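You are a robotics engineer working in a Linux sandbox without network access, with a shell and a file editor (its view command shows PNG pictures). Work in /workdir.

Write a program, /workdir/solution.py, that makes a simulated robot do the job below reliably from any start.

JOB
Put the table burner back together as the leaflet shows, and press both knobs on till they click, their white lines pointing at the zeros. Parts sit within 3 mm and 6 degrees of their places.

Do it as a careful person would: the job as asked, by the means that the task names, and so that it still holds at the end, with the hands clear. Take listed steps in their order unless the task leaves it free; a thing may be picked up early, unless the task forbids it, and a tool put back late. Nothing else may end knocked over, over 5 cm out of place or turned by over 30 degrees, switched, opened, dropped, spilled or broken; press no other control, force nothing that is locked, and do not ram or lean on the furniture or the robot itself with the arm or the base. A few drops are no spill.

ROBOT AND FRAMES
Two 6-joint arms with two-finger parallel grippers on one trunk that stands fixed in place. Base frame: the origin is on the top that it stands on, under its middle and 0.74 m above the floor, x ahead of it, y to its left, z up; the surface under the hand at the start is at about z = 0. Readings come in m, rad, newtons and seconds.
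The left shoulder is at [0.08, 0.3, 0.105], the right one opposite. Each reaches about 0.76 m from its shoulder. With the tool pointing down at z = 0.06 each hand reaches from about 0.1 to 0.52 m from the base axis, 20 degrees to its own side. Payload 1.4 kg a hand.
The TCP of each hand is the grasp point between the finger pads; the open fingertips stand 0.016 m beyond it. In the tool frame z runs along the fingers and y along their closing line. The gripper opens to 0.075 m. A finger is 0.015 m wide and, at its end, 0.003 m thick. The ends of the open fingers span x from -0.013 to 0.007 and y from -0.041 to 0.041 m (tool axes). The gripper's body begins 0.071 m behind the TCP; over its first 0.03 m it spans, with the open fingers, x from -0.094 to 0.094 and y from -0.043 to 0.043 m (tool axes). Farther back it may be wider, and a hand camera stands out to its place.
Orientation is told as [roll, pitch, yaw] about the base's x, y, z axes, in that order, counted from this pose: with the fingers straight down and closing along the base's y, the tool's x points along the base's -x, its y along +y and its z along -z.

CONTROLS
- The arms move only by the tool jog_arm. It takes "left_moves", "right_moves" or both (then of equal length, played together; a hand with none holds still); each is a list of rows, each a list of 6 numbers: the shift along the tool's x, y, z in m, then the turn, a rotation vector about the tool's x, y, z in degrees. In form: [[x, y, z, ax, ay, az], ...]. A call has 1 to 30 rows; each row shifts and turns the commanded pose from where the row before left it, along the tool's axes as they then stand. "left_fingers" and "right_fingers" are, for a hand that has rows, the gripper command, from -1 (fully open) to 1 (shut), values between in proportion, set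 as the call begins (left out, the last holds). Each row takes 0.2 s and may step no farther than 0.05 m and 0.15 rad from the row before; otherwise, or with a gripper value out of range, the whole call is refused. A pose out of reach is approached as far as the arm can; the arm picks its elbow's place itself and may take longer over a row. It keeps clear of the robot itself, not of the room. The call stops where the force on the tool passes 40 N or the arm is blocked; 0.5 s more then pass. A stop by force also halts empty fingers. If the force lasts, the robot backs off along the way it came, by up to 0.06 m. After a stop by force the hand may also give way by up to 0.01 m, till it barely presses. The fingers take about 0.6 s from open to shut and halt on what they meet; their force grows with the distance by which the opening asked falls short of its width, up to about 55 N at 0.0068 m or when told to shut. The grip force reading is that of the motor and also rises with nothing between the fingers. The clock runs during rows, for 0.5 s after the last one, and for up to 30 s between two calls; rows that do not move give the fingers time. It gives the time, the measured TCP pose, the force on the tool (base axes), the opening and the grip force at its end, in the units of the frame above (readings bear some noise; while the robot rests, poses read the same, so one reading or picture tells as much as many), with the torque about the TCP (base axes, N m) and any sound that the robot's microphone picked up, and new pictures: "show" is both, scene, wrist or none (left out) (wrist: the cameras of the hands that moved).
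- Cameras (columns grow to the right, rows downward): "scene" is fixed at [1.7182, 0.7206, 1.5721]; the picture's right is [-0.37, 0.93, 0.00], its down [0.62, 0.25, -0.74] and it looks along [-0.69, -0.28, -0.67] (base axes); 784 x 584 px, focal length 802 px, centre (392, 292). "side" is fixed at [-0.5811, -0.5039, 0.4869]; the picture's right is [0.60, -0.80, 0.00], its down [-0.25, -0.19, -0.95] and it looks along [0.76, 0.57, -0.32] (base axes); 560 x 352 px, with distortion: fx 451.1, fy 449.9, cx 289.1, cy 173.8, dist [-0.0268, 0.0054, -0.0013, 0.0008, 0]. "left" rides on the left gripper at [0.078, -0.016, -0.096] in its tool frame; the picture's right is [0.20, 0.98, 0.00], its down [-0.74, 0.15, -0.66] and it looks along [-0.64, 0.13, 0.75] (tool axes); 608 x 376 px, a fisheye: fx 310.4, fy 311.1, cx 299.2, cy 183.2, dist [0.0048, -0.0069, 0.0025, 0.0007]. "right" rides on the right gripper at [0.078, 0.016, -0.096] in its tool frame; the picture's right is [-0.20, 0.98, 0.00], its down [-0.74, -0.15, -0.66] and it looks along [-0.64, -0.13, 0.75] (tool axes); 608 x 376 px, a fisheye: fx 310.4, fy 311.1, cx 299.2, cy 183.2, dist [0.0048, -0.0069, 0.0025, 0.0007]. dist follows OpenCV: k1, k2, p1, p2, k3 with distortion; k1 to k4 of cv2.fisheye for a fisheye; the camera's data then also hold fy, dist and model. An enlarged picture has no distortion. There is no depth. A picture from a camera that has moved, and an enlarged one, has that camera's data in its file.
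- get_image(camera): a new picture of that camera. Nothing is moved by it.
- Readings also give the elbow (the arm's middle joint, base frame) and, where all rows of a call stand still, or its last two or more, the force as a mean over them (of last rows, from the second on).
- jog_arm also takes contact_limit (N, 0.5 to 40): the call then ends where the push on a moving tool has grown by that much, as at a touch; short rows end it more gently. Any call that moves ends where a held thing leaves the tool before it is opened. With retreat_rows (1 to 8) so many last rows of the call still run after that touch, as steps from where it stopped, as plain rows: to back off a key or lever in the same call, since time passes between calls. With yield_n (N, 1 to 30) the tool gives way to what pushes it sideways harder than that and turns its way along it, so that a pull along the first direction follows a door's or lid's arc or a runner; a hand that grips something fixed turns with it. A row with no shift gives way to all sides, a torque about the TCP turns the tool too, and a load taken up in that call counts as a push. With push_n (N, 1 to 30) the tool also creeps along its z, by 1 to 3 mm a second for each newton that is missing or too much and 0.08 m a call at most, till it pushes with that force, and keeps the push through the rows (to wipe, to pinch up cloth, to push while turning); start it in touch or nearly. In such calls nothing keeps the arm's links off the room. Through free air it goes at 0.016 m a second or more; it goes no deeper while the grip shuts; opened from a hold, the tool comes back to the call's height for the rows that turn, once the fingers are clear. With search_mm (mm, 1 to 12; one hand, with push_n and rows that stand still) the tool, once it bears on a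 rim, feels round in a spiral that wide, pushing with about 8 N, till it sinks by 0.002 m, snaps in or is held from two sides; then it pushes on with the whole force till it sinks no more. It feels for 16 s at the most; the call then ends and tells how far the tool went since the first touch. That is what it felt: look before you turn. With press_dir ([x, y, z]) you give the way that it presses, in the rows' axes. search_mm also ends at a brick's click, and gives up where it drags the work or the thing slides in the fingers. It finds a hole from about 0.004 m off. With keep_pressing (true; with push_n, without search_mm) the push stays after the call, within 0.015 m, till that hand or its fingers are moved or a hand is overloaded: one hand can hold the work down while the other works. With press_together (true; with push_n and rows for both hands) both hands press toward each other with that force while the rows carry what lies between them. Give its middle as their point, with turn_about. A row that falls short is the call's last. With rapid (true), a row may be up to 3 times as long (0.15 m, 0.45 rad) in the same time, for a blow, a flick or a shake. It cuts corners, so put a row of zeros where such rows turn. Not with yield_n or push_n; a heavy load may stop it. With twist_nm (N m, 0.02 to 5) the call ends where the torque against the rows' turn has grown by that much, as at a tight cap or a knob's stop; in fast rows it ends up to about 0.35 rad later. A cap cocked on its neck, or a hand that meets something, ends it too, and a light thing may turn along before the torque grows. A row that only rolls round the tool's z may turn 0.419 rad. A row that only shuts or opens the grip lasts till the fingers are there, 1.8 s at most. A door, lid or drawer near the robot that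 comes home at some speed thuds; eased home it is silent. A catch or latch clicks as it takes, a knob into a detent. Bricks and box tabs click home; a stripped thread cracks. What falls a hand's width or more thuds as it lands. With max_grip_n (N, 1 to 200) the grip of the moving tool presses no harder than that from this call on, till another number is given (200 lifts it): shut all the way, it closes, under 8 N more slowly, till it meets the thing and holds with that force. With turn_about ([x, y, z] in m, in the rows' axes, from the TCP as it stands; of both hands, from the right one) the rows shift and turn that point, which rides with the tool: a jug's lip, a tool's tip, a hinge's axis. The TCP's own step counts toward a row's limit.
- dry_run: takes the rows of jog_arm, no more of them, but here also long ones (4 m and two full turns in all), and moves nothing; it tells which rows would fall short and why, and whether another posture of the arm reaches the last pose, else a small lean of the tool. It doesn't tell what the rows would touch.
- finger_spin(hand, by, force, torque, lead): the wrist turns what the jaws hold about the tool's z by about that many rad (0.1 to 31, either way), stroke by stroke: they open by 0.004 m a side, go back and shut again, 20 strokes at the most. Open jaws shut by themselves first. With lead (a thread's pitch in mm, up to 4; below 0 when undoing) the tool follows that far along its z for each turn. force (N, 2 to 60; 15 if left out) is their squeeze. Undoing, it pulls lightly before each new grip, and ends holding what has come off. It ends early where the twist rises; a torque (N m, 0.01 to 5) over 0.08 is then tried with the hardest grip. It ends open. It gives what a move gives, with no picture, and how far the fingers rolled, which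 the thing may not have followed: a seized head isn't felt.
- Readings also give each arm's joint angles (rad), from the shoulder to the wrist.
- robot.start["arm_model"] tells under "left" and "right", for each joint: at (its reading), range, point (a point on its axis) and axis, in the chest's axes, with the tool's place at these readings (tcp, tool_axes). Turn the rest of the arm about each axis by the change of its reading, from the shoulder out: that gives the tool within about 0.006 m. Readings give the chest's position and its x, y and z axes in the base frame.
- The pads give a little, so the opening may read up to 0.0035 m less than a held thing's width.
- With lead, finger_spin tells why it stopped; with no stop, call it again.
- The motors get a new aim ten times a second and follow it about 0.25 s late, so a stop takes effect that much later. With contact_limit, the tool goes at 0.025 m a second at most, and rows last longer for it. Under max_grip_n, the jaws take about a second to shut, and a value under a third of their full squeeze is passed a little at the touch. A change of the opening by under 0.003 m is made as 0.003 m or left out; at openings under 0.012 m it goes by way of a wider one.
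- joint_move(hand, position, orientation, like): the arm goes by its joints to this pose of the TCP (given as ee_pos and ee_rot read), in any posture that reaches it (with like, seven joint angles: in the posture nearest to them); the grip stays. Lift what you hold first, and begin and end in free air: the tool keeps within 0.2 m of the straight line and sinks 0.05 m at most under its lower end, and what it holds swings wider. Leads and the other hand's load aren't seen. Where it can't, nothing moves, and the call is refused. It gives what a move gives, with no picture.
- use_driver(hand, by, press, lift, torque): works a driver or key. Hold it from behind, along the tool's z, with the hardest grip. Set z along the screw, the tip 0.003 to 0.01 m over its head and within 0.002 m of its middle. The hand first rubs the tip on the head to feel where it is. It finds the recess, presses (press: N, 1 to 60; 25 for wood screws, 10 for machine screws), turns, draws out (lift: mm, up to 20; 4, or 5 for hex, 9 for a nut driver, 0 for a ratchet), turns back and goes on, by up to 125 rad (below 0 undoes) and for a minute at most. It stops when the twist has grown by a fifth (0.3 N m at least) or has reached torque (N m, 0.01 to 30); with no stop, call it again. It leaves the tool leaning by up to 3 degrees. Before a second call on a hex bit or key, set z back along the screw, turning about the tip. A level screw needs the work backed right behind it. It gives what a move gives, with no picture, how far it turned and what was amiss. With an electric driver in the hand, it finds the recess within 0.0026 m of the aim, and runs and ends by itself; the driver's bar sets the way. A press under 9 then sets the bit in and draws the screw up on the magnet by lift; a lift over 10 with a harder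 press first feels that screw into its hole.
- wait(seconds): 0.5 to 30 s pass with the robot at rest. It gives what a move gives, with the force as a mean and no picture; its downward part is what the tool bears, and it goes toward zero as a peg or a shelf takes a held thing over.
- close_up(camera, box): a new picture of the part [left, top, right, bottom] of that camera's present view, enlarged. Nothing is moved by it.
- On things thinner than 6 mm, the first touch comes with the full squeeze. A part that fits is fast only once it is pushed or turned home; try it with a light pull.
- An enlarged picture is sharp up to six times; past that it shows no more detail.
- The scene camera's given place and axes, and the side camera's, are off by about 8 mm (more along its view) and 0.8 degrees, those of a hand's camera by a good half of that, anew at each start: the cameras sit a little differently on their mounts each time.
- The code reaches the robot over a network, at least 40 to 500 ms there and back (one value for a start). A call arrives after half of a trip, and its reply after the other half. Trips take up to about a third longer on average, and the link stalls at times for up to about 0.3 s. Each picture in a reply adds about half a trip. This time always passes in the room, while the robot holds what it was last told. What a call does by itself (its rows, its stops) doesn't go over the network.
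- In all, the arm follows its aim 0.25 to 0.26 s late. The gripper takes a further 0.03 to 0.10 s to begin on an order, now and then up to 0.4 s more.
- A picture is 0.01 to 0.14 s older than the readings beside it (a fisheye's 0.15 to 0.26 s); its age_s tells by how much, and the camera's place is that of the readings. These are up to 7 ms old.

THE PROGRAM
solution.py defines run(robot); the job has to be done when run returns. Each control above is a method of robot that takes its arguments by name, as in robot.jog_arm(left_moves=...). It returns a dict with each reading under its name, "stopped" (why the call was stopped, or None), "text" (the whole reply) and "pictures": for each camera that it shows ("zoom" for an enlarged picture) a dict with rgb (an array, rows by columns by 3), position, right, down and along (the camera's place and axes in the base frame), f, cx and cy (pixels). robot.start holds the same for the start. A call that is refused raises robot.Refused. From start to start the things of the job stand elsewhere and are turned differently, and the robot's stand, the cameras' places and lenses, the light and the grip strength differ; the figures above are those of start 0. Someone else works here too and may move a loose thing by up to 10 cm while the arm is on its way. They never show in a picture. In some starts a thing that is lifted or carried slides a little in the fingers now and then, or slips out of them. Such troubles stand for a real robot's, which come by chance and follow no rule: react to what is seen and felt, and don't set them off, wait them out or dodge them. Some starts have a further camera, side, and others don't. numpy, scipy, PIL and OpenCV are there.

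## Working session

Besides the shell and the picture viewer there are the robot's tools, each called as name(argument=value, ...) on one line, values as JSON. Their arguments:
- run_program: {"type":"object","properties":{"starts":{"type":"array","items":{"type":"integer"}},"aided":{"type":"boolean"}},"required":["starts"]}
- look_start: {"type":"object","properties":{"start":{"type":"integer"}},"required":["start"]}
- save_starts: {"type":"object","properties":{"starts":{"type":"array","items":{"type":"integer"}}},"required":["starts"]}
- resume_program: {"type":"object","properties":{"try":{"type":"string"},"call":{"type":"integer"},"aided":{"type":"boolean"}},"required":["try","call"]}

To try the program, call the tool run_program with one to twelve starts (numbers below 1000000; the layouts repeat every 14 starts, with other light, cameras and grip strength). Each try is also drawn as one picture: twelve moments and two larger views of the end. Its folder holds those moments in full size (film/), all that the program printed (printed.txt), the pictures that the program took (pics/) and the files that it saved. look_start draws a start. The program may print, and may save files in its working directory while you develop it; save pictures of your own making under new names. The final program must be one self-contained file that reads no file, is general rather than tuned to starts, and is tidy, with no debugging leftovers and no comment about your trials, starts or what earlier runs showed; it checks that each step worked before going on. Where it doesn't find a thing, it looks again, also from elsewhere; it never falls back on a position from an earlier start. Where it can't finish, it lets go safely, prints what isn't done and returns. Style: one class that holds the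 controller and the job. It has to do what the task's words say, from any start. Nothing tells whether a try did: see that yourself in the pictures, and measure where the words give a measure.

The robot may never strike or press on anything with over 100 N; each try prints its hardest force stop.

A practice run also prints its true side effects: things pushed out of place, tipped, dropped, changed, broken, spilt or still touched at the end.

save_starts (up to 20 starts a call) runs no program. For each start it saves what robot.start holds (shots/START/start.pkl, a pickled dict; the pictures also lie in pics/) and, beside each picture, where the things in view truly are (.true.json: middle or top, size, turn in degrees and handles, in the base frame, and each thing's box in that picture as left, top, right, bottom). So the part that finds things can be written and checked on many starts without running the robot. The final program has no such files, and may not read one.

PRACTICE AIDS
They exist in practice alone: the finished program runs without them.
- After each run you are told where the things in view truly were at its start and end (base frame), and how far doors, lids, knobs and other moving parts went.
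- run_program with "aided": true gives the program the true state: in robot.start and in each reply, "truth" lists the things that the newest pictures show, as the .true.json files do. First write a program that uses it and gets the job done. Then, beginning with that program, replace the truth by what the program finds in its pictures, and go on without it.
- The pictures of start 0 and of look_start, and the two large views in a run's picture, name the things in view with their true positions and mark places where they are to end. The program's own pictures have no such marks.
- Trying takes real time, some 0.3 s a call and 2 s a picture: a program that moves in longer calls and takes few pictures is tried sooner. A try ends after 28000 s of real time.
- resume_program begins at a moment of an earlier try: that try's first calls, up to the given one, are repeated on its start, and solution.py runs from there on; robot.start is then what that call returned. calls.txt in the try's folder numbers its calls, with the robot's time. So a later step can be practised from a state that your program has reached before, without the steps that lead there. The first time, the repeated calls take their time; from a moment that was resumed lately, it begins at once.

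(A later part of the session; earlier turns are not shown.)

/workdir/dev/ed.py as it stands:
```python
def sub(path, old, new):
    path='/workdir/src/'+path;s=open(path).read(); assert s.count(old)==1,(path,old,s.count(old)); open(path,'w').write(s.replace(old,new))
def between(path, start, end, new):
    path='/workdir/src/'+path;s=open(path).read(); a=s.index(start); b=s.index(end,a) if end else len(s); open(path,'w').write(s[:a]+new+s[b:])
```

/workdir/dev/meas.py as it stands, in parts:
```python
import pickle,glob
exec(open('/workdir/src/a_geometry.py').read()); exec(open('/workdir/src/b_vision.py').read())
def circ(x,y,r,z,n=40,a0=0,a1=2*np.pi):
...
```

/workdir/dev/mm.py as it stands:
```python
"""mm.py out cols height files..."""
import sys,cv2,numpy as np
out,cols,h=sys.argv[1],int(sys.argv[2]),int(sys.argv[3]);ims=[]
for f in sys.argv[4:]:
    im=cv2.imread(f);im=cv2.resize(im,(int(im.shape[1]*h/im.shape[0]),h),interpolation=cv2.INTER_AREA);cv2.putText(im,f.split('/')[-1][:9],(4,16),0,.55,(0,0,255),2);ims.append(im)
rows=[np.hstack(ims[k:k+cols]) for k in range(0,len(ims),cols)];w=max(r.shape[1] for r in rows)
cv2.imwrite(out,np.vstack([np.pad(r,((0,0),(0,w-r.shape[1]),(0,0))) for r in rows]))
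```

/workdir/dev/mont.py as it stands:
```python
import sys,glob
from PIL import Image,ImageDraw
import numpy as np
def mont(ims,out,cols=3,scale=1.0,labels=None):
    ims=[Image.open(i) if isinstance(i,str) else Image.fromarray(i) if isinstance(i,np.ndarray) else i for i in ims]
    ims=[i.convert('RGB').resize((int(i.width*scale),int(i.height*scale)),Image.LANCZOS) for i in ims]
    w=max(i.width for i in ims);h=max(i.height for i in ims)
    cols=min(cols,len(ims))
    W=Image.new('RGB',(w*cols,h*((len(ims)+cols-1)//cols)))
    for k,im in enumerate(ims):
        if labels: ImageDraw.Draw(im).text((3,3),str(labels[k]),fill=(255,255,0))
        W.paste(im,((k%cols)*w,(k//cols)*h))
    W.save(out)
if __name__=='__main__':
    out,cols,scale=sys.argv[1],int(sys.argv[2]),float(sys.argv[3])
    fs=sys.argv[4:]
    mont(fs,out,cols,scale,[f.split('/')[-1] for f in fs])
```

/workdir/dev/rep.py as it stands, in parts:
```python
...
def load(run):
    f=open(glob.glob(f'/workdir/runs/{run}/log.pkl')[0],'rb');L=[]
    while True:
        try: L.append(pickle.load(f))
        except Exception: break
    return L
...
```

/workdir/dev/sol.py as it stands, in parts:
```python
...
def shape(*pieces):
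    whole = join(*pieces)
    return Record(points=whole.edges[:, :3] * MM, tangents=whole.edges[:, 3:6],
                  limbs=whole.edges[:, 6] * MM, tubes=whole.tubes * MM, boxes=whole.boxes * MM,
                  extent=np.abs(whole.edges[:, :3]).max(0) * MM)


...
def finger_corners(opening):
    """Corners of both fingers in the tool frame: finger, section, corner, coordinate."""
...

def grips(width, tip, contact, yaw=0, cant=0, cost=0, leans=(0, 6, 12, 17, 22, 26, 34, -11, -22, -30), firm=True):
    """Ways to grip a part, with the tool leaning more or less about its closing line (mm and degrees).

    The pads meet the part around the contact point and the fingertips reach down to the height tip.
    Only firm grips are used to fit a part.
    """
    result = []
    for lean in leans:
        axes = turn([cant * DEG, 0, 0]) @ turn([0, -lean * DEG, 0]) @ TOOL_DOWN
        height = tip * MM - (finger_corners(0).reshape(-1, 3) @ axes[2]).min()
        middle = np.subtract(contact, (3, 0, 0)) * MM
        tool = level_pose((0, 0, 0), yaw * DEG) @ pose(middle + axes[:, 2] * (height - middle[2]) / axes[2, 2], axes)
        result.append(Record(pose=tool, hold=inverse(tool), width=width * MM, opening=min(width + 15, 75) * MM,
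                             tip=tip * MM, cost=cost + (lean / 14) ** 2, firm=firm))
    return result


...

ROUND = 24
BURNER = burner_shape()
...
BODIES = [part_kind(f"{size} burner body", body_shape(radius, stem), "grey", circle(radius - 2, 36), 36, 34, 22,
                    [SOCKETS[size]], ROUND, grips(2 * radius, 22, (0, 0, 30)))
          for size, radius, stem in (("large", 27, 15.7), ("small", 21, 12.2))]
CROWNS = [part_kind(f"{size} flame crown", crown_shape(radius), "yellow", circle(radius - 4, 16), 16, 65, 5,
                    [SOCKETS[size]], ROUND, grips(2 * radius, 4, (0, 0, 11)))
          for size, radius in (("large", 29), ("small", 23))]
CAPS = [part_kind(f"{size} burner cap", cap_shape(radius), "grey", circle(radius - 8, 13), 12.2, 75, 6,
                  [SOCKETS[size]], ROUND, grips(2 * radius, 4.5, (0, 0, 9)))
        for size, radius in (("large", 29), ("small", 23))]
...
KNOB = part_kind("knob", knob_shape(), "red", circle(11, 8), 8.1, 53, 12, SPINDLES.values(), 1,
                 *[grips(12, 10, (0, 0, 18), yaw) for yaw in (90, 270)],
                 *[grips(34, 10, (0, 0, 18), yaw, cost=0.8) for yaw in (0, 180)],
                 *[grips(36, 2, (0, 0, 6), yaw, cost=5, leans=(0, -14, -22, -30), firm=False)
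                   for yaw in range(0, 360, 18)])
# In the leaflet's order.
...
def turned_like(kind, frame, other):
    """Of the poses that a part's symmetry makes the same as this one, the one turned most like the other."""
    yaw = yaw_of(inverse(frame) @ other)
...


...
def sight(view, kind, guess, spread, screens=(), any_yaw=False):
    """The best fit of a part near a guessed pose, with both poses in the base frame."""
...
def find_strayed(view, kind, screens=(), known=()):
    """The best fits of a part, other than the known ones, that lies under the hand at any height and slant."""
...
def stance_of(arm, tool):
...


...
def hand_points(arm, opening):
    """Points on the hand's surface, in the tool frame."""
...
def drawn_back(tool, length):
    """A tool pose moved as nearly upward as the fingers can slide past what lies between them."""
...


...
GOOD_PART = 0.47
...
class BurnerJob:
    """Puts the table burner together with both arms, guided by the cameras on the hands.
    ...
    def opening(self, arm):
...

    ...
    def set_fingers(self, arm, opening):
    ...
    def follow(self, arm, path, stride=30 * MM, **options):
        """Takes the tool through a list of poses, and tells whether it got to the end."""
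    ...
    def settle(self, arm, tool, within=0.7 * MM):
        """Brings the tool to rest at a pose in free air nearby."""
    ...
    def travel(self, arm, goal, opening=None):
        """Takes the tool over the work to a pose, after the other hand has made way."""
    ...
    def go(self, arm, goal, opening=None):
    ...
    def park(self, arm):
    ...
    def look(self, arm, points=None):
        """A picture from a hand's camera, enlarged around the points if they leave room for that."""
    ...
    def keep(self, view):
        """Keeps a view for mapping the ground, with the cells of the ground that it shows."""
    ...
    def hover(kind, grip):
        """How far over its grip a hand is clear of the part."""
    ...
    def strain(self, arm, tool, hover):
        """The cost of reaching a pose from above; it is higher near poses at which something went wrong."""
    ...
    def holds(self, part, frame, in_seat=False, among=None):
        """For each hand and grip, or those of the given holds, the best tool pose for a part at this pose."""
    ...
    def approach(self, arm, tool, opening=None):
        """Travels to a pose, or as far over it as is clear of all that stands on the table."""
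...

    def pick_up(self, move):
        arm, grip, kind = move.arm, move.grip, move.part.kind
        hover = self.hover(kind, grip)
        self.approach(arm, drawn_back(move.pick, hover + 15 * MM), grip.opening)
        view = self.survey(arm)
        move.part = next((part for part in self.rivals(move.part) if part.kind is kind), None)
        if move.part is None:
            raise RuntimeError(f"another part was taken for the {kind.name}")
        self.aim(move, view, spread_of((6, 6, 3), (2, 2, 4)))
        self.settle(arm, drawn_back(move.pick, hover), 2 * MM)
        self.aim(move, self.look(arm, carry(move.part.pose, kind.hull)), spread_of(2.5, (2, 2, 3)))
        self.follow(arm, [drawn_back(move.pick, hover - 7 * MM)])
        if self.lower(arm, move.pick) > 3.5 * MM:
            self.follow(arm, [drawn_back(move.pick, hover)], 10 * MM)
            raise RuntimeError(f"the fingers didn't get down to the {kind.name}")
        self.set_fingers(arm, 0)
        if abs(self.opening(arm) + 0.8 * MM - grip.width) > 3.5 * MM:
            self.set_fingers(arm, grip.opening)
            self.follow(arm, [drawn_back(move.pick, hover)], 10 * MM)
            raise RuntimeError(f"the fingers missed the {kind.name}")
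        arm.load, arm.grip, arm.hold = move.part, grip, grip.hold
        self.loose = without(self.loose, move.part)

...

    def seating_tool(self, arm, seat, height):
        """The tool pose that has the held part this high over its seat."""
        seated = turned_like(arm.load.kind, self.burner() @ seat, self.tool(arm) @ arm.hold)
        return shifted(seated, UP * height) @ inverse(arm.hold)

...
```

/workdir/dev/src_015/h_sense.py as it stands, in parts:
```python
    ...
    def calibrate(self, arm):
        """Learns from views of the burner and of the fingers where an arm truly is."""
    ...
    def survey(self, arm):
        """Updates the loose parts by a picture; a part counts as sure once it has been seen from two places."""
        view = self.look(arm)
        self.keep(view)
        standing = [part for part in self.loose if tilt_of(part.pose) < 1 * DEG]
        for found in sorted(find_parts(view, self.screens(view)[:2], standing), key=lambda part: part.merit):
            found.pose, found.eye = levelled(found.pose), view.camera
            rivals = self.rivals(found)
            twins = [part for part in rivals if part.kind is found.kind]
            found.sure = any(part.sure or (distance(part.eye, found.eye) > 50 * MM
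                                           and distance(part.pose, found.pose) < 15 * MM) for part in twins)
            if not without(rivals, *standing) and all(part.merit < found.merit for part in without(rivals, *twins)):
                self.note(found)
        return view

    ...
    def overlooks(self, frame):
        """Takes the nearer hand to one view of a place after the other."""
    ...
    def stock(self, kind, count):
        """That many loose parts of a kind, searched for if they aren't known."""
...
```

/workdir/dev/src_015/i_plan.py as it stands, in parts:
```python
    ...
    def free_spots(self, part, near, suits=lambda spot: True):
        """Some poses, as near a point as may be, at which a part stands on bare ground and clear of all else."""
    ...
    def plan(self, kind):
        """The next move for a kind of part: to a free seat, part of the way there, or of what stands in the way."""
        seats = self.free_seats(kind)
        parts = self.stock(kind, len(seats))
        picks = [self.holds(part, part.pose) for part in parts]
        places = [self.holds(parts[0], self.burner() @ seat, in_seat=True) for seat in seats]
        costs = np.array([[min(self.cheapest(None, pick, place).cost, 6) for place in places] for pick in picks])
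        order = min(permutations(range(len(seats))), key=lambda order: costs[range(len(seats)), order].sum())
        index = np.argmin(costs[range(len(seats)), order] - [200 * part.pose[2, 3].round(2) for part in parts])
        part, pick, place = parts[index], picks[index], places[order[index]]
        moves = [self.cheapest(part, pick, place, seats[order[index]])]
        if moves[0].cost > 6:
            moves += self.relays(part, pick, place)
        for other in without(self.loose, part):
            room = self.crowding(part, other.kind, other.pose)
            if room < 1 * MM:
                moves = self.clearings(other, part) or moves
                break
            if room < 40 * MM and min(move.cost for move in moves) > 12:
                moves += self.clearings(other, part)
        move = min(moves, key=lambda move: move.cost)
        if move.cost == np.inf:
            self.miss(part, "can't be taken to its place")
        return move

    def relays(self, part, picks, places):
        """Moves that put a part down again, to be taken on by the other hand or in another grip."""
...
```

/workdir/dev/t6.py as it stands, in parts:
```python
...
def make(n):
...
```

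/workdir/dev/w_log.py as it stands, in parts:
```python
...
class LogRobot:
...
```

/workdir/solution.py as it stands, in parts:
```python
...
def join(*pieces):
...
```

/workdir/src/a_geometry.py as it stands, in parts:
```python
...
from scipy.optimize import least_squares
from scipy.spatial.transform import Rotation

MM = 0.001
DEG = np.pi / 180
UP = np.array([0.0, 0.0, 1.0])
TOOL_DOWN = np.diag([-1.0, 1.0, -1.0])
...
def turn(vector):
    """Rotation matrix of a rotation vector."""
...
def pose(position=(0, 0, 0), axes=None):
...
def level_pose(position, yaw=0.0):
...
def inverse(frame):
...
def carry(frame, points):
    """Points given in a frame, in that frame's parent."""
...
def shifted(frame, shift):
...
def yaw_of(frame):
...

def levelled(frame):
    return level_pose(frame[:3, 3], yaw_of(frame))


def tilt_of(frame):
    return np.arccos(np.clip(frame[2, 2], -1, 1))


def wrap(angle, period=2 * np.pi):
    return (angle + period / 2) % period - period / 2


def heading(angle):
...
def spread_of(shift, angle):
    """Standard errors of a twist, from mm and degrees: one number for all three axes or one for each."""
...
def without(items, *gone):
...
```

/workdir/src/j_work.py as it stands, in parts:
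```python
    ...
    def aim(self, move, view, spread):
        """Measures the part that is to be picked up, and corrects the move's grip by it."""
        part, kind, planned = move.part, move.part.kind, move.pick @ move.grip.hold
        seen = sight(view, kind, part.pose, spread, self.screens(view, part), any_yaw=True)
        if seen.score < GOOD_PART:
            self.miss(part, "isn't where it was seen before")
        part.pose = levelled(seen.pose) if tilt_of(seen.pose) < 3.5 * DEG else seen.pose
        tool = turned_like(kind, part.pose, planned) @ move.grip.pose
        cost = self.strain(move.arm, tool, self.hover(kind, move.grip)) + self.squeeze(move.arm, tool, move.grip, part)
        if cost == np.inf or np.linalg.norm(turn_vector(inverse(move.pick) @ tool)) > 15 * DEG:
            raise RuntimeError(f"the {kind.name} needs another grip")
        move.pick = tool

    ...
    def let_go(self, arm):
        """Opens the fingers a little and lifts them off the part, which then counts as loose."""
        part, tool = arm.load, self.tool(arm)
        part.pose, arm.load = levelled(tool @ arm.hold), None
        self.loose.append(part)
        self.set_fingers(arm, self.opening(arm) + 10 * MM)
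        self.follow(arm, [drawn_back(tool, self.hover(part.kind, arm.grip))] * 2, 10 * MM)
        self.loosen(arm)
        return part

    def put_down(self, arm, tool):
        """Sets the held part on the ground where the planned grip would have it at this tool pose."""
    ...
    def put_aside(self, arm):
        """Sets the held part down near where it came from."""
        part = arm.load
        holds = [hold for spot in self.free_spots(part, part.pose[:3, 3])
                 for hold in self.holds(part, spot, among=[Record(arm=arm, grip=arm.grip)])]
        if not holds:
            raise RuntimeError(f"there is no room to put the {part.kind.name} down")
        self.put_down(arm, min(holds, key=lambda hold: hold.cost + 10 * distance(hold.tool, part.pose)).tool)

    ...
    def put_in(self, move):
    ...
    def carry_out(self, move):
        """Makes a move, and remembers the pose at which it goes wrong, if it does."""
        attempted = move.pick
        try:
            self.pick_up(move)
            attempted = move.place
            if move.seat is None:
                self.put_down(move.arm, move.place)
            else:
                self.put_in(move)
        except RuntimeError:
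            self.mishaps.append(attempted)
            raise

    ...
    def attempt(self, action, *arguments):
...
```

```bash
cd /workdir
cd dev && cat > e1.py <<'EOF'
from ed import *
sub('a_geometry.py','from scipy.spatial.transform','from scipy.spatial import KDTree\nfrom scipy.spatial.transform')
between('c_shapes.py','def grips(width','ROUND = 24','''def make_grip(tool, width, tip, cost, firm):
    return Record(pose=tool, hold=inverse(tool), width=width * MM, opening=min(width + 15, 75) * MM, tip=tip * MM,
                  cost=cost, firm=firm)


def grips(width, tip, contact, yaw=0, cant=0, cost=0, leans=(0, 6, 12, 17, 22, 26, 34, -11, -22, -30), firm=True):
    """Ways to grip a part, with the tool leaning more or less about its closing line (mm and degrees).

    The pads meet the part around the contact point and the fingertips reach down to the height tip.
    Only firm grips are used to fit a part.
    """
    result = []
    for lean in leans:
        axes = turn([cant * DEG, 0, 0]) @ turn([0, -lean * DEG, 0]) @ TOOL_DOWN
        height = tip * MM - (finger_corners(0).reshape(-1, 3) @ axes[2]).min()
        middle = np.subtract(contact, (3, 0, 0)) * MM
        tool = level_pose((0, 0, 0), yaw * DEG) @ pose(middle + axes[:, 2] * (height - middle[2]) / axes[2, 2], axes)
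        result.append(make_grip(tool, width, tip, cost + (lean / 14) ** 2, firm))
    return result


def rim_grips(width, height, yaws):
    """Ways to take a part that lies on its side or upside down, across its rim at this height (mm and degrees)."""
    return [make_grip(level_pose(UP * height * MM, yaw * DEG) @ pose(axes=turn([0, lean * DEG, 0]) @ TOOL_DOWN)
                      @ pose((1 * MM, 0, -13 * MM)), width, height - width / 2, 0, False)
            for yaw in yaws for lean in range(60, 301, 15)]


def part_kind(name, model, tint, face, top, seat, depth, places, turns, *grip_sets, rim=None):
    """One kind of part (lengths in mm).

    face: points on it that have its tint; top: height of its clearest outline; seat: height of its
    underside once it is in place; depth: how far it sinks in; turns: its order of symmetry; rim: for
    a part small enough to overturn, the height of the middle of its widest rim.
    """
    feet = [(x + r * np.cos(a), y + r * np.sin(a), low) for x, y, _, r, low, _ in model.tubes
            for a in np.arange(12) * np.pi / 6]
    radius = np.linalg.norm(model.points[:, :2], axis=1).max()
    return Record(name=name, shape=model, tint=tint, face=shape(face).points, top=top * MM, depth=depth * MM,
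                  grips=sum(grip_sets, []), hull=np.vstack([model.points[::3], feet]),
                  rim=rim and rim * MM,
                  rim_grips=rim_grips(2 * radius / MM, rim, range(0, 360 // turns, 15)) if rim else [],
                  radius=radius, height=model.extent[2], seats=[pose(np.r_[place, seat] * MM) for place in places],
                  round=turns == ROUND, period=2 * np.pi / turns,
                  turns=[level_pose((0, 0, 0), 2 * np.pi * k / turns) for k in range(turns)])


''')
sub('c_shapes.py','grips(2 * radius, 22, (0, 0, 30)))','grips(2 * radius, 22, (0, 0, 30)), rim=29)')
sub('c_shapes.py','grips(2 * radius, 4, (0, 0, 11)))','grips(2 * radius, 4, (0, 0, 11)), rim=10.5)')
sub('c_shapes.py','grips(2 * radius, 4.5, (0, 0, 9)))','grips(2 * radius, 4.5, (0, 0, 9)), rim=9.2)')
sub('c_shapes.py','for yaw in range(0, 360, 18)])','for yaw in range(0, 360, 18)], rim=4.1)')
open('/workdir/src/i_plan.py','a').write('''
    def turnings(self, part):
        """Moves that pick up an overturned part, for the other hand to take it the right way round."""
        among = [Record(arm=arm, grip=grip) for arm in self.arms for grip in part.kind.rim_grips]
        return [Record(part=part, arm=hold.arm, grip=hold.grip, pick=hold.tool, place=None,
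                       cost=8 + hold.cost + 20 * (1 + hold.tool[2, 2]))
                for hold in self.holds(part, part.pose, among=among)]

    def meeting(self, giver, taker, grips):
        """The poses of both hands, tip to tip between the arms, at which one best takes the other's part."""
        def swept(arm, grip):
            return np.vstack([hand_points(arm, grip.width), hand_points(arm, grip.opening)])

        hand, takes = KDTree(swept(giver, giver.grip)), []
        for grip, spin in product(grips, giver.load.kind.turns):
            offset = giver.hold @ spin @ grip.pose
            room = hand.query(carry(offset, swept(taker, grip)))[0].min()
            takes.append(Record(grip=grip, offset=offset, cost=grip.cost / 4 + (12 * MM / (room + 0.1 * MM)) ** 2))
        middle, best = (giver.foot + taker.foot) / 2, Record(cost=np.inf)
        for take in sorted(takes, key=lambda take: take.cost)[:12]:
            axes = Rotation.align_vectors([(0, giver.side, 0)], [take.offset[:3, 2] - UP])[0].as_matrix()
            for ahead, angle in product((0.12, 0.2, 0.28), range(0, 360, 15)):
                give = pose(middle + (ahead, 0, 0.23), turn([0, angle * DEG, 0]) @ axes)
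                cost = take.cost + sum(self.strain(arm, backed(tool, length), 0) for length in (0, 70 * MM)
                                       for arm, tool in ((giver, give), (taker, give @ take.offset)))
                if cost < best.cost:
                    best = Record(give=give, take=give @ take.offset, grip=take.grip, cost=cost)
        if best.cost == np.inf:
            raise RuntimeError("the hands can't meet")
        return best
''')
open('/workdir/src/f_arm.py','a').write('''

def backed(tool, length):
    """A tool pose moved back along its fingers."""
    return tool @ pose((0, 0, -length))
''')
sub('j_work.py','''    def seating_tool(self''','''    def hand_over(self, giver, grips=None):
        """Passes an overturned part to the other hand, which takes it from its upper side."""
        taker, part = without(self.arms, giver)[0], giver.load
        meeting = self.meeting(giver, taker, grips or [grip for grip in part.kind.grips if grip.firm])
        self.travel(giver, meeting.give)
        self.go(taker, backed(meeting.take, 70 * MM), meeting.grip.opening)
        taken = self.take_over(taker, meeting.grip, part.kind, self.tool(giver) @ giver.hold)
        if taken:
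            giver.load, taker.load, taker.grip, taker.hold = None, part, meeting.grip, meeting.grip.hold
            part.pose = level_pose(taker.foot + (0.2, -0.1 * taker.side, 0))
        empty, grip, tool = (giver, giver.grip, meeting.give) if taken else (taker, meeting.grip, meeting.take)
        self.set_fingers(empty, grip.opening)
        self.follow(empty, [backed(self.tool(empty), 15 * MM), backed(tool, 70 * MM)], 10 * MM)
        self.park(empty)
        if not taken:
            self.mishaps.append(meeting.take)
            raise RuntimeError(f"the {taker.hand} hand didn't get the {part.kind.name} from the other")

    def take_over(self, arm, grip, kind, frame):
        """Closes in by sight on a part that is held out at about this pose, and tells whether it was gripped."""
        for length, spread in ((40 * MM, spread_of(7, 3)), (18 * MM, spread_of(3, 2)), (0, spread_of(2, 2))):
            seen = sight(self.look(arm, carry(frame, kind.hull)), kind, frame, spread)
            if seen.score < GOOD_PART:
                return False
            frame = turned_like(kind, seen.pose, self.tool(arm) @ grip.hold)
            self.settle(arm, backed(frame @ grip.pose, length), 1 * MM)
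        return self.shut(arm, grip)

    def seating_tool(self''')
sub('j_work.py','''        self.set_fingers(arm, 0)
        if abs(self.opening(arm) + 0.8 * MM - grip.width) > 3.5 * MM:
''','''        if not self.shut(arm, grip):
''')
sub('j_work.py','''    def pick_up(self, move):''','''    def shut(self, arm, grip):
        """Shuts the fingers, and tells whether they stop at the grip's width."""
        self.set_fingers(arm, 0)
        return abs(self.opening(arm) + 0.8 * MM - grip.width) < 3.5 * MM

    def pick_up(self, move):''')
EOF
PYTHONPATH=. python e1.py; cd .. && ./build.sh && cp dev/sol.py /tmp/sol_new.py && cat dev/src_015/[a-y]*.py > solution.py; cd dev; cat > t14.py <<'EOF'
"""offline hand-over test"""
from t6 import *
r,job=make(0)
def st(a,t): return (stance_of(a,t)/[DEG,MM,MM,DEG,DEG,DEG]).round().astype(int)
for kind,tilt,yaw in((CAPS[1],180,0),(CAPS[0],180,0),(CROWNS[1],180,0),(BODIES[1],180,0),(BODIES[1],63,0),(BODIES[0],90,0),(KNOB,180,0),(KNOB,128,0),(KNOB,94,90)):
    t0=time.time();p=[p for p in job.loose if p.kind is kind][0];keep=p.pose
    f=level_pose((0,0,0),np.random.rand()*6)@pose(axes=turn([0,tilt*DEG,0]))@level_pose((0,0,0),yaw*DEG)
    p.pose=shifted(f,keep[:3,3]-UP*carry(f,kind.hull)[:,2].min())
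    ms=job.turnings(p);std=job.holds(p,p.pose)
    if not ms: print(kind.name,tilt,'none');p.pose=keep;continue
    m=min(ms,key=lambda m:m.cost);a=m.arm;b=without(job.arms,a)[0];t1=time.time()
    job.approach(a,drawn_back(m.pick,job.hover(kind,m.grip)+.015),m.grip.opening);job.follow(a,[m.pick]);a.load,a.grip,a.hold=p,m.grip,m.grip.hold;job.loose=without(job.loose,p);job.set_fingers(a,m.grip.width)
    try:
        me=job.meeting(a,b,[g for g in kind.grips if g.firm])
        room=KDTree(carry(me.give,hand_points(a,m.grip.width))).query(carry(me.take,hand_points(b,me.grip.width)))[0].min()
        print(kind.name,tilt,'std',len(std),a.hand,f'{m.cost:.1f}',st(a,m.pick),'meet',f'{me.cost:.1f}',st(a,me.give),st(b,me.take),'room',round(room/MM),'w',me.grip.width,f'{t1-t0:.1f}s {time.time()-t1:.1f}s')
        job.travel(a,me.give);job.go(b,backed(me.take,.07),me.grip.opening);job.follow(b,[me.take]);job.follow(a,[backed(me.give,.07)]);a.load=None;job.park(a);job.park(b)
    except RuntimeError as e: print('  ERR',e)
    a.load=None;p.pose=keep;job.loose.append(p)
EOF
export OMP_NUM_THREADS=1 OPENBLAS_NUM_THREADS=1; python t14.py
```

```text
small burner cap 180 std 0 right 8.4 [  34  228   20    0    0 -100] meet 1.7 [ 68 323 230  85  19 -58] [-66 301 228  85 -21 -32] room 16 w 0.046 0.3s 1.3s
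large burner cap 180 std 0 left 8.4 [ 31 217  20   0   0  29] meet 1.4 [-68 323 230  85 -19  58] [ 66 301 228  85  21  32] room 23 w 0.058 0.2s 1.3s
small flame crown 180 std 0 left 8.4 [ 20 287  23   0   0  62] meet 1.7 [-68 323 230  85 -19  58] [ 66 303 228  85  21  32] room 15 w 0.046 0.2s 1.2s
small burner body 180 std 0 right 8.5 [ 20 381  24   0   0  99] meet 1.9 [ 56 361 230  90  28   0] [-55 341 231  90 -29  90] room 15 w 0.042 0.3s 1.4s
small burner body 63 std 9 right 9.0 [ 23 359  40  12   6 -55] meet 10.2 [  47  410  230   88  -16 -111] [-46 404 227  88  15  -8] room 6 w 0.042 0.4s 1.0s
large burner body 90 std 0 left 12.4 [ 15 384  42  28  11  20] meet 1.7 [-47 410 230  68 -19 -38] [ 45 395 228  68  20 -41] room 14 w 0.054 0.1s 1.0s
knob 180 std 0 left 8.4 [ 50 190  37   0   0 -60] meet 2.3 [-68 323 230  85 -19  42] [ 65 292 227  85  22  33] room 12 w 0.034 0.2s 0.8s
knob 128 std 0 right 9.4 [ 39 162  33  -2  13  34] meet 3.2 [ 56 361 230  73  18  26] [-53 332 234  73 -21  42] room 10 w 0.012 0.1s 0.6s
knob 94 std 0 left 9.0 [ 48 186  35   3   3  44] meet 2.5 [-47 410 230  79   1 101] [ 45 389 229  79   1 -11] room 10 w 0.034 0.1s 0.5s
```

```bash
cd /workdir/dev && cat > e1.py <<'EOF'
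from ed import *
sub('j_work.py','''            self.pick_up(move)
            attempted = move.place
            if move.seat is None:
                self.put_down(move.arm, move.place)
            else:
                self.put_in(move)
''','''            self.pick_up(move)
            if move.place is None:
                return self.hand_over(move.arm)
            attempted = move.place
            return self.put_down(move.arm, move.place) if move.seat is None else self.put_in(move)
''')
sub('j_work.py','''        part.pose, arm.load = levelled(tool @ arm.hold), None
''','''        part.pose, arm.load = levelled(tool @ arm.hold, 45 * DEG), None
''')
sub('j_work.py','''levelled(seen.pose) if tilt_of(seen.pose) < 3.5 * DEG else seen.pose''','''levelled(seen.pose, 3.5 * DEG)''')
sub('h_sense.py','levelled(found.pose), view.camera','levelled(found.pose, 45 * DEG), view.camera')
sub('a_geometry.py','''def levelled(frame):
    return level_pose(frame[:3, 3], yaw_of(frame))


def tilt_of(frame):
    return np.arccos(np.clip(frame[2, 2], -1, 1))
''','''def tilt_of(frame):
    return np.arccos(np.clip(frame[2, 2], -1, 1))


def levelled(frame, limit):
    """A pose without its tilt, if that is under the limit."""
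    return level_pose(frame[:3, 3], yaw_of(frame)) if tilt_of(frame) < limit else frame
''')
sub('j_work.py','''        """Sets the held part down near where it came from."""
        part = arm.load
        holds = [hold for spot in self.free_spots(part, part.pose[:3, 3])
                 for hold in self.holds(part, spot, among=[Record(arm=arm, grip=arm.grip)])]
''','''        """Sets the held part down near where it came from: upright, or else back as it lay."""
        part, among = arm.load, [Record(arm=arm, grip=arm.grip)]
        holds = [hold for spot in self.free_spots(part, part.pose[:3, 3])
                 for hold in self.holds(part, spot, among=among)] or self.holds(part, part.pose, among=among)
''')
sub('i_plan.py','''            moves += self.relays(part, pick, place)
''','''            moves += self.relays(part, pick, place) + self.turnings(part)
''')
EOF
PYTHONPATH=. python e1.py; cat > w_flip.py <<'EOF'


def lay_over(job,kind,lean):
    part=job.stock(kind,1)[0]
    h=job.holds(part,part.pose)[0]
    job.pick_up(Record(part=part,arm=h.arm,grip=h.grip,pick=h.tool));part=h.arm.load
    job.hand_over(h.arm,[g for g in kind.rim_grips if abs(tilt_of(g.pose@pose(axes=TOOL_DOWN))/DEG-lean)<1])
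    b=without(job.arms,h.arm)[0];hs=[]
    for spot in job.free_spots(part,part.pose[:3,3]):
        f=level_pose((0,0,0),yaw_of(spot))@pose(axes=TOOL_DOWN@b.grip.hold[:3,:3])
        f=shifted(f,spot[:3,3]-UP*carry(f,kind.hull)[:,2].min())
        hs+=job.holds(part,f,among=[Record(arm=b,grip=b.grip)])
    job.put_down(b,min(hs,key=lambda h:h.cost).tool)
    return part

def run(robot):
    global print
    r=LogRobot(robot);p=print
    print=lambda *a:p(r.n,*a)
    job=BurnerJob(r)
    for a in job.arms: job.calibrate(a)
    for kind in (CAPS[1],CROWNS[1],BODIES[1],KNOB,CAPS[0],CROWNS[0],BODIES[0]):
        try:
            print(kind.name);part=lay_over(job,kind,180);print('laid over')
            for a in job.overlooks(part.pose): job.look(a)
            job.carry_out(min(job.turnings(part),key=lambda m:m.cost));print('handed back')
        except Exception: print(_tb.format_exc()[-200:])
        for a in job.arms:
            if a.load: job.attempt(job.put_aside,a)
    for a in job.arms: job.attempt(job.withdraw,a)
EOF
cd .. && ./build.sh dev/w_log.py dev/w_flip.py && python -c "import solution"
```

```text
(no output)
```

run_program(starts=[0,5], aided=true)

```text
start 0: the program ran to its end; ended at 806 s after 390 calls; force stops 0; side effects: none; picture: runs/016_start0/film.png
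truly, at the start (base frame, m): table burner middle [0.29, 0.1, 0.033], turned -60.0 degrees; drip ring middle [0.241, 0.541, 0.011], turned -98.0 degrees; large burner body middle [0.413, 0.388, 0.022], turned -98.0 degrees; large flame crown middle [0.333, -0.173, 0.012], turned -89.0 degrees; large burner cap middle [0.247, 0.412, 0.011], turned -98.0 degrees; pan support middle [0.396, 0.514, 0.031], turned -98.0 degrees; drip ring middle [0.229, -0.302, 0.011], turned -89.0 degrees; small burner body middle [0.418, -0.171, 0.022], turned -89.0 degrees; small flame crown middle [0.329, 0.4, 0.012], turned -98.0 degrees; small burner cap middle [0.25, -0.174, 0.011], turned -89.0 degrees; pan support middle [0.385, -0.294, 0.031], turned -89.0 degrees; gas knob middle [0.184, 0.444, 0.016], turned -63.0 degrees; gas knob middle [0.184, -0.198, 0.016], turned -124.0 degrees; right burner tray middle [0.31, -0.248, 0.007], turned -89.0 degrees; left burner tray middle [0.315, 0.478, 0.007], turned -98.0 degrees; burner leaflet middle [0.595, 0.1, 0.133], turned -90.0 degrees
truly, at the end (base frame, m): table burner middle [0.29, 0.1, 0.033], turned -60.0 degrees; drip ring middle [0.241, 0.541, 0.011], turned -98.0 degrees; large burner body middle [0.27, -0.216, 0.026], turned 34.0 degrees; large flame crown middle [0.275, -0.158, 0.012], turned -90.0 degrees; large burner cap middle [0.232, 0.3, 0.007], turned 65.0 degrees; pan support middle [0.396, 0.514, 0.031], turned -98.0 degrees; drip ring middle [0.229, -0.302, 0.011], turned -89.0 degrees; small burner body middle [0.393, 0.238, 0.024], turned -163.0 degrees; small flame crown middle [0.387, 0.288, 0.008], turned -101.0 degrees; small burner cap middle [0.404, 0.215, 0.007], turned -17.0 degrees;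 pan support middle [0.385, -0.294, 0.031], turned -89.0 degrees; gas knob middle [0.184, 0.444, 0.016], turned -63.0 degrees; gas knob middle [0.188, -0.202, 0.016], turned -93.0 degrees; left burner tray middle [0.315, 0.478, 0.007], turned -98.0 degrees; red staff t-shirt middle [0.138, -0.537, 0.044], its own corners (two of the hem, then the upper outer ends) [[0.129, -0.443, 0.005], [0.157, -0.547, 0.002], [0.008, -0.456, 0.012], [0.197, -0.467, 0.001]], the middle of its top edge [0.105, -0.648, 0.005], 12% lying open; right burner tray middle [0.31, -0.248, 0.007], turned -89.0 degrees
84 small burner cap
121 laid over
140 ^^^^^^^^^^^^^^^^^^^^^^^^^^^^^^^^^^^^^
  File "solution.py", line 1217, in miss
    raise RuntimeError(f"the {part.kind.name} {reason}")
RuntimeError: the small burner cap slipped out of the left hand

140 small flame crown
151 ^^^^^^^^^^^^^^^^^^^^^^^^^^^^^^^^^^^^
  File "solution.py", line 1217, in miss
    raise RuntimeError(f"the {part.kind.name} {reason}")
RuntimeError: the small flame crown slipped out of the left hand

151 small burner body
191 laid over
205 ^^^^^^^^^^^^^^^^^^^^^^^^^^^^^^^^^^
  File "solution.py", line 1217, in miss
    raise RuntimeError(f"the {part.kind.name} {reason}")
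RuntimeError: the small burner body isn't where it was seen before

205 knob
226 e "solution.py", line 1548, in hand_over
    raise RuntimeError(f"the {taker.hand} hand didn't get the {part.kind.name} from the other")
RuntimeError: the left hand didn't get the knob from the other

234 large burner cap
277 laid over
315 handed back
324 large flame crown
332 ^^^^^^^^^^^^^^^^^^^^^^^^^^^^^^^^^^
  File "solution.py", line 1217, in miss
    raise RuntimeError(f"the {part.kind.name} {reason}")
RuntimeError: the large flame crown isn't where it was seen before

332 large burner body
373 laid over
386 ^^^^^^^^^^^^^^^^^^^^^^^^^^^^^^^^^^
  File "solution.py", line 1217, in miss
    raise RuntimeError(f"the {part.kind.name} {reason}")
RuntimeError: the large burner body isn't where it was seen before

start 5: the program ran to its end; ended at 1143 s after 637 calls; force stops 0; side effects: none; picture: runs/016_start5/film.png
truly, at the start (base frame, m): table burner middle [0.321, 0.044, 0.033], turned -130.0 degrees; drip ring middle [0.246, 0.455, 0.011], turned -86.0 degrees; large burner body middle [0.447, 0.342, 0.022], turned -86.0 degrees; large flame crown middle [0.385, -0.226, 0.012], turned -90.0 degrees; large burner cap middle [0.279, 0.33, 0.011], turned -86.0 degrees; pan support middle [0.403, 0.461, 0.031], turned -86.0 degrees; drip ring middle [0.277, -0.352, 0.011], turned -90.0 degrees; small burner body middle [0.47, -0.226, 0.022], turned -90.0 degrees; small flame crown middle [0.362, 0.336, 0.012], turned -86.0 degrees; small burner cap middle [0.302, -0.225, 0.011], turned -90.0 degrees; pan support middle [0.434, -0.348, 0.031], turned -90.0 degrees; gas knob middle [0.211, 0.348, 0.016], turned -51.0 degrees; gas knob middle [0.242,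 -0.268, 0.016], turned -171.0 degrees; right burner tray middle [0.359, -0.3, 0.007], turned -90.0 degrees; left burner tray middle [0.332, 0.409, 0.007], turned -86.0 degrees; burner leaflet middle [0.645, 0.028, 0.133], turned -90.0 degrees
truly, at the end (base frame, m): table burner middle [0.321, 0.044, 0.033], turned -130.0 degrees; drip ring middle [0.246, 0.455, 0.011], turned -86.0 degrees; large burner body middle [0.187, 0.227, 0.018], turned -71.0 degrees; large flame crown middle [0.161, -0.156, 0.008], turned -42.0 degrees; large burner cap middle [0.2, 0.156, 0.007], turned -176.0 degrees; pan support middle [0.403, 0.461, 0.031], turned -86.0 degrees; drip ring middle [0.277, -0.352, 0.011], turned -90.0 degrees; small burner body middle [0.232, -0.206, 0.022], turned -2.0 degrees; small flame crown middle [0.245, 0.204, 0.008], turned -71.0 degrees; small burner cap middle [0.294, -0.259, 0.011], turned -103.0 degrees; pan support middle [0.434, -0.348, 0.031], turned -90.0 degrees; gas knob middle [0.211, 0.345, 0.016], turned -141.0 degrees; gas knob middle [0.242, -0.268, 0.016], turned -171.0 degrees; red staff t-shirt middle [0.188, -0.587, 0.044], its own corners (two of the hem, then the upper outer ends) [[0.179, -0.493, 0.005], [0.207, -0.597, 0.002], [0.058, -0.506, 0.012], [0.247, -0.517, 0.001]], the middle of its top edge [0.155, -0.698, 0.005], 12% lying open; left burner tray middle [0.332, 0.409, 0.007], turned -86.0 degrees; right burner tray middle [0.359, -0.3, 0.007], turned -90.0 degrees
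75 small burner cap
114 laid over
152 handed back
160 small flame crown
201 laid over
238 handed back
246 small burner body
287 laid over
325 handed back
333 knob
362  "solution.py", line 1548, in hand_over
    raise RuntimeError(f"the {taker.hand} hand didn't get the {part.kind.name} from the other")
RuntimeError: the right hand didn't get the knob from the other

370 large burner cap
408 laid over
449 handed back
457 large flame crown
499 laid over
540 handed back
549 large burner body
587 laid over
625 handed back
```

```bash
cd /workdir && cat dev/src_015/[a-y]*.py > solution.py; cd dev; cat pics.py; python - <<'EOF'
from rep import *
for run in('016_start5','016_start0'):
    L=load(run)
    print(run,' '.join(f"{i}{'z' if n=='close_up' else 'g'}{kw['camera'][0]}" for i,(n,kw,r) in enumerate(L) if n in('close_up','get_image') and 75<i<400))
EOF
```

```text
"""montage of logged pictures. usage: pics.py scale cols RUN:n,n,.. RUN:n.."""
from rep import *
import sys
ims=[];lab=[]
for a in sys.argv[3:]:
    run,ns=a.split(':');L=load(run)
    for n in map(int,ns.split(',')):
        ims.append(list(dec(L[n][2])['pictures'].values())[0]['rgb']);lab.append(f'{run}:{n}')
mont(ims,'o.png',int(sys.argv[2]),float(sys.argv[1]),lab)
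016_start5 78gr 80zr 89zl 93zl 97zl 108zl 118gl 121gl 124gl 127gl 129zl 138zr 141zr 145zr 155zr 167gl 170zl 179zr 182zr 185zr 196zr 205gr 208gr 211gr 214gr 216zr 225zl 227zl 230zl 241zl 252gr 254zr 264zl 267zl 271zl 282zl 291gl 294gl 297gl 300gl 302zl 311zr 315zr 317zr 328zr 339gl 341zl 350zr 354zr 358zr 365zl 374gl 376zl 385zr 389zr 392zr
016_start0 78gr 81gr 84gr 87gr 89zr 98zl 102zl 106zl 116zl 125gl 128gl 131gl 134gl 136zl 144gl 146zl 157gr 159zr 168zl 171zl 175zl 186zl 195gl 198gl 201gl 205gl 211gr 213zr 222zl 229zr 240gl 243gl 245zl 254zr 258zr 262zr 271zr 281gr 284gr 287gr 290gr 292zr 302zl 304zl 308zl 319zl 330gr 332zr 338gl 340zl 349zr 353zr 356zr 367zr 377gr 380gr 383gr 386gr
```

```bash
cd /workdir/dev; python pics.py 0.6 5 016_start5:97,145,185,230,271,317,358,129,216,302 016_start0:195,377
```

```text
(no output)
```

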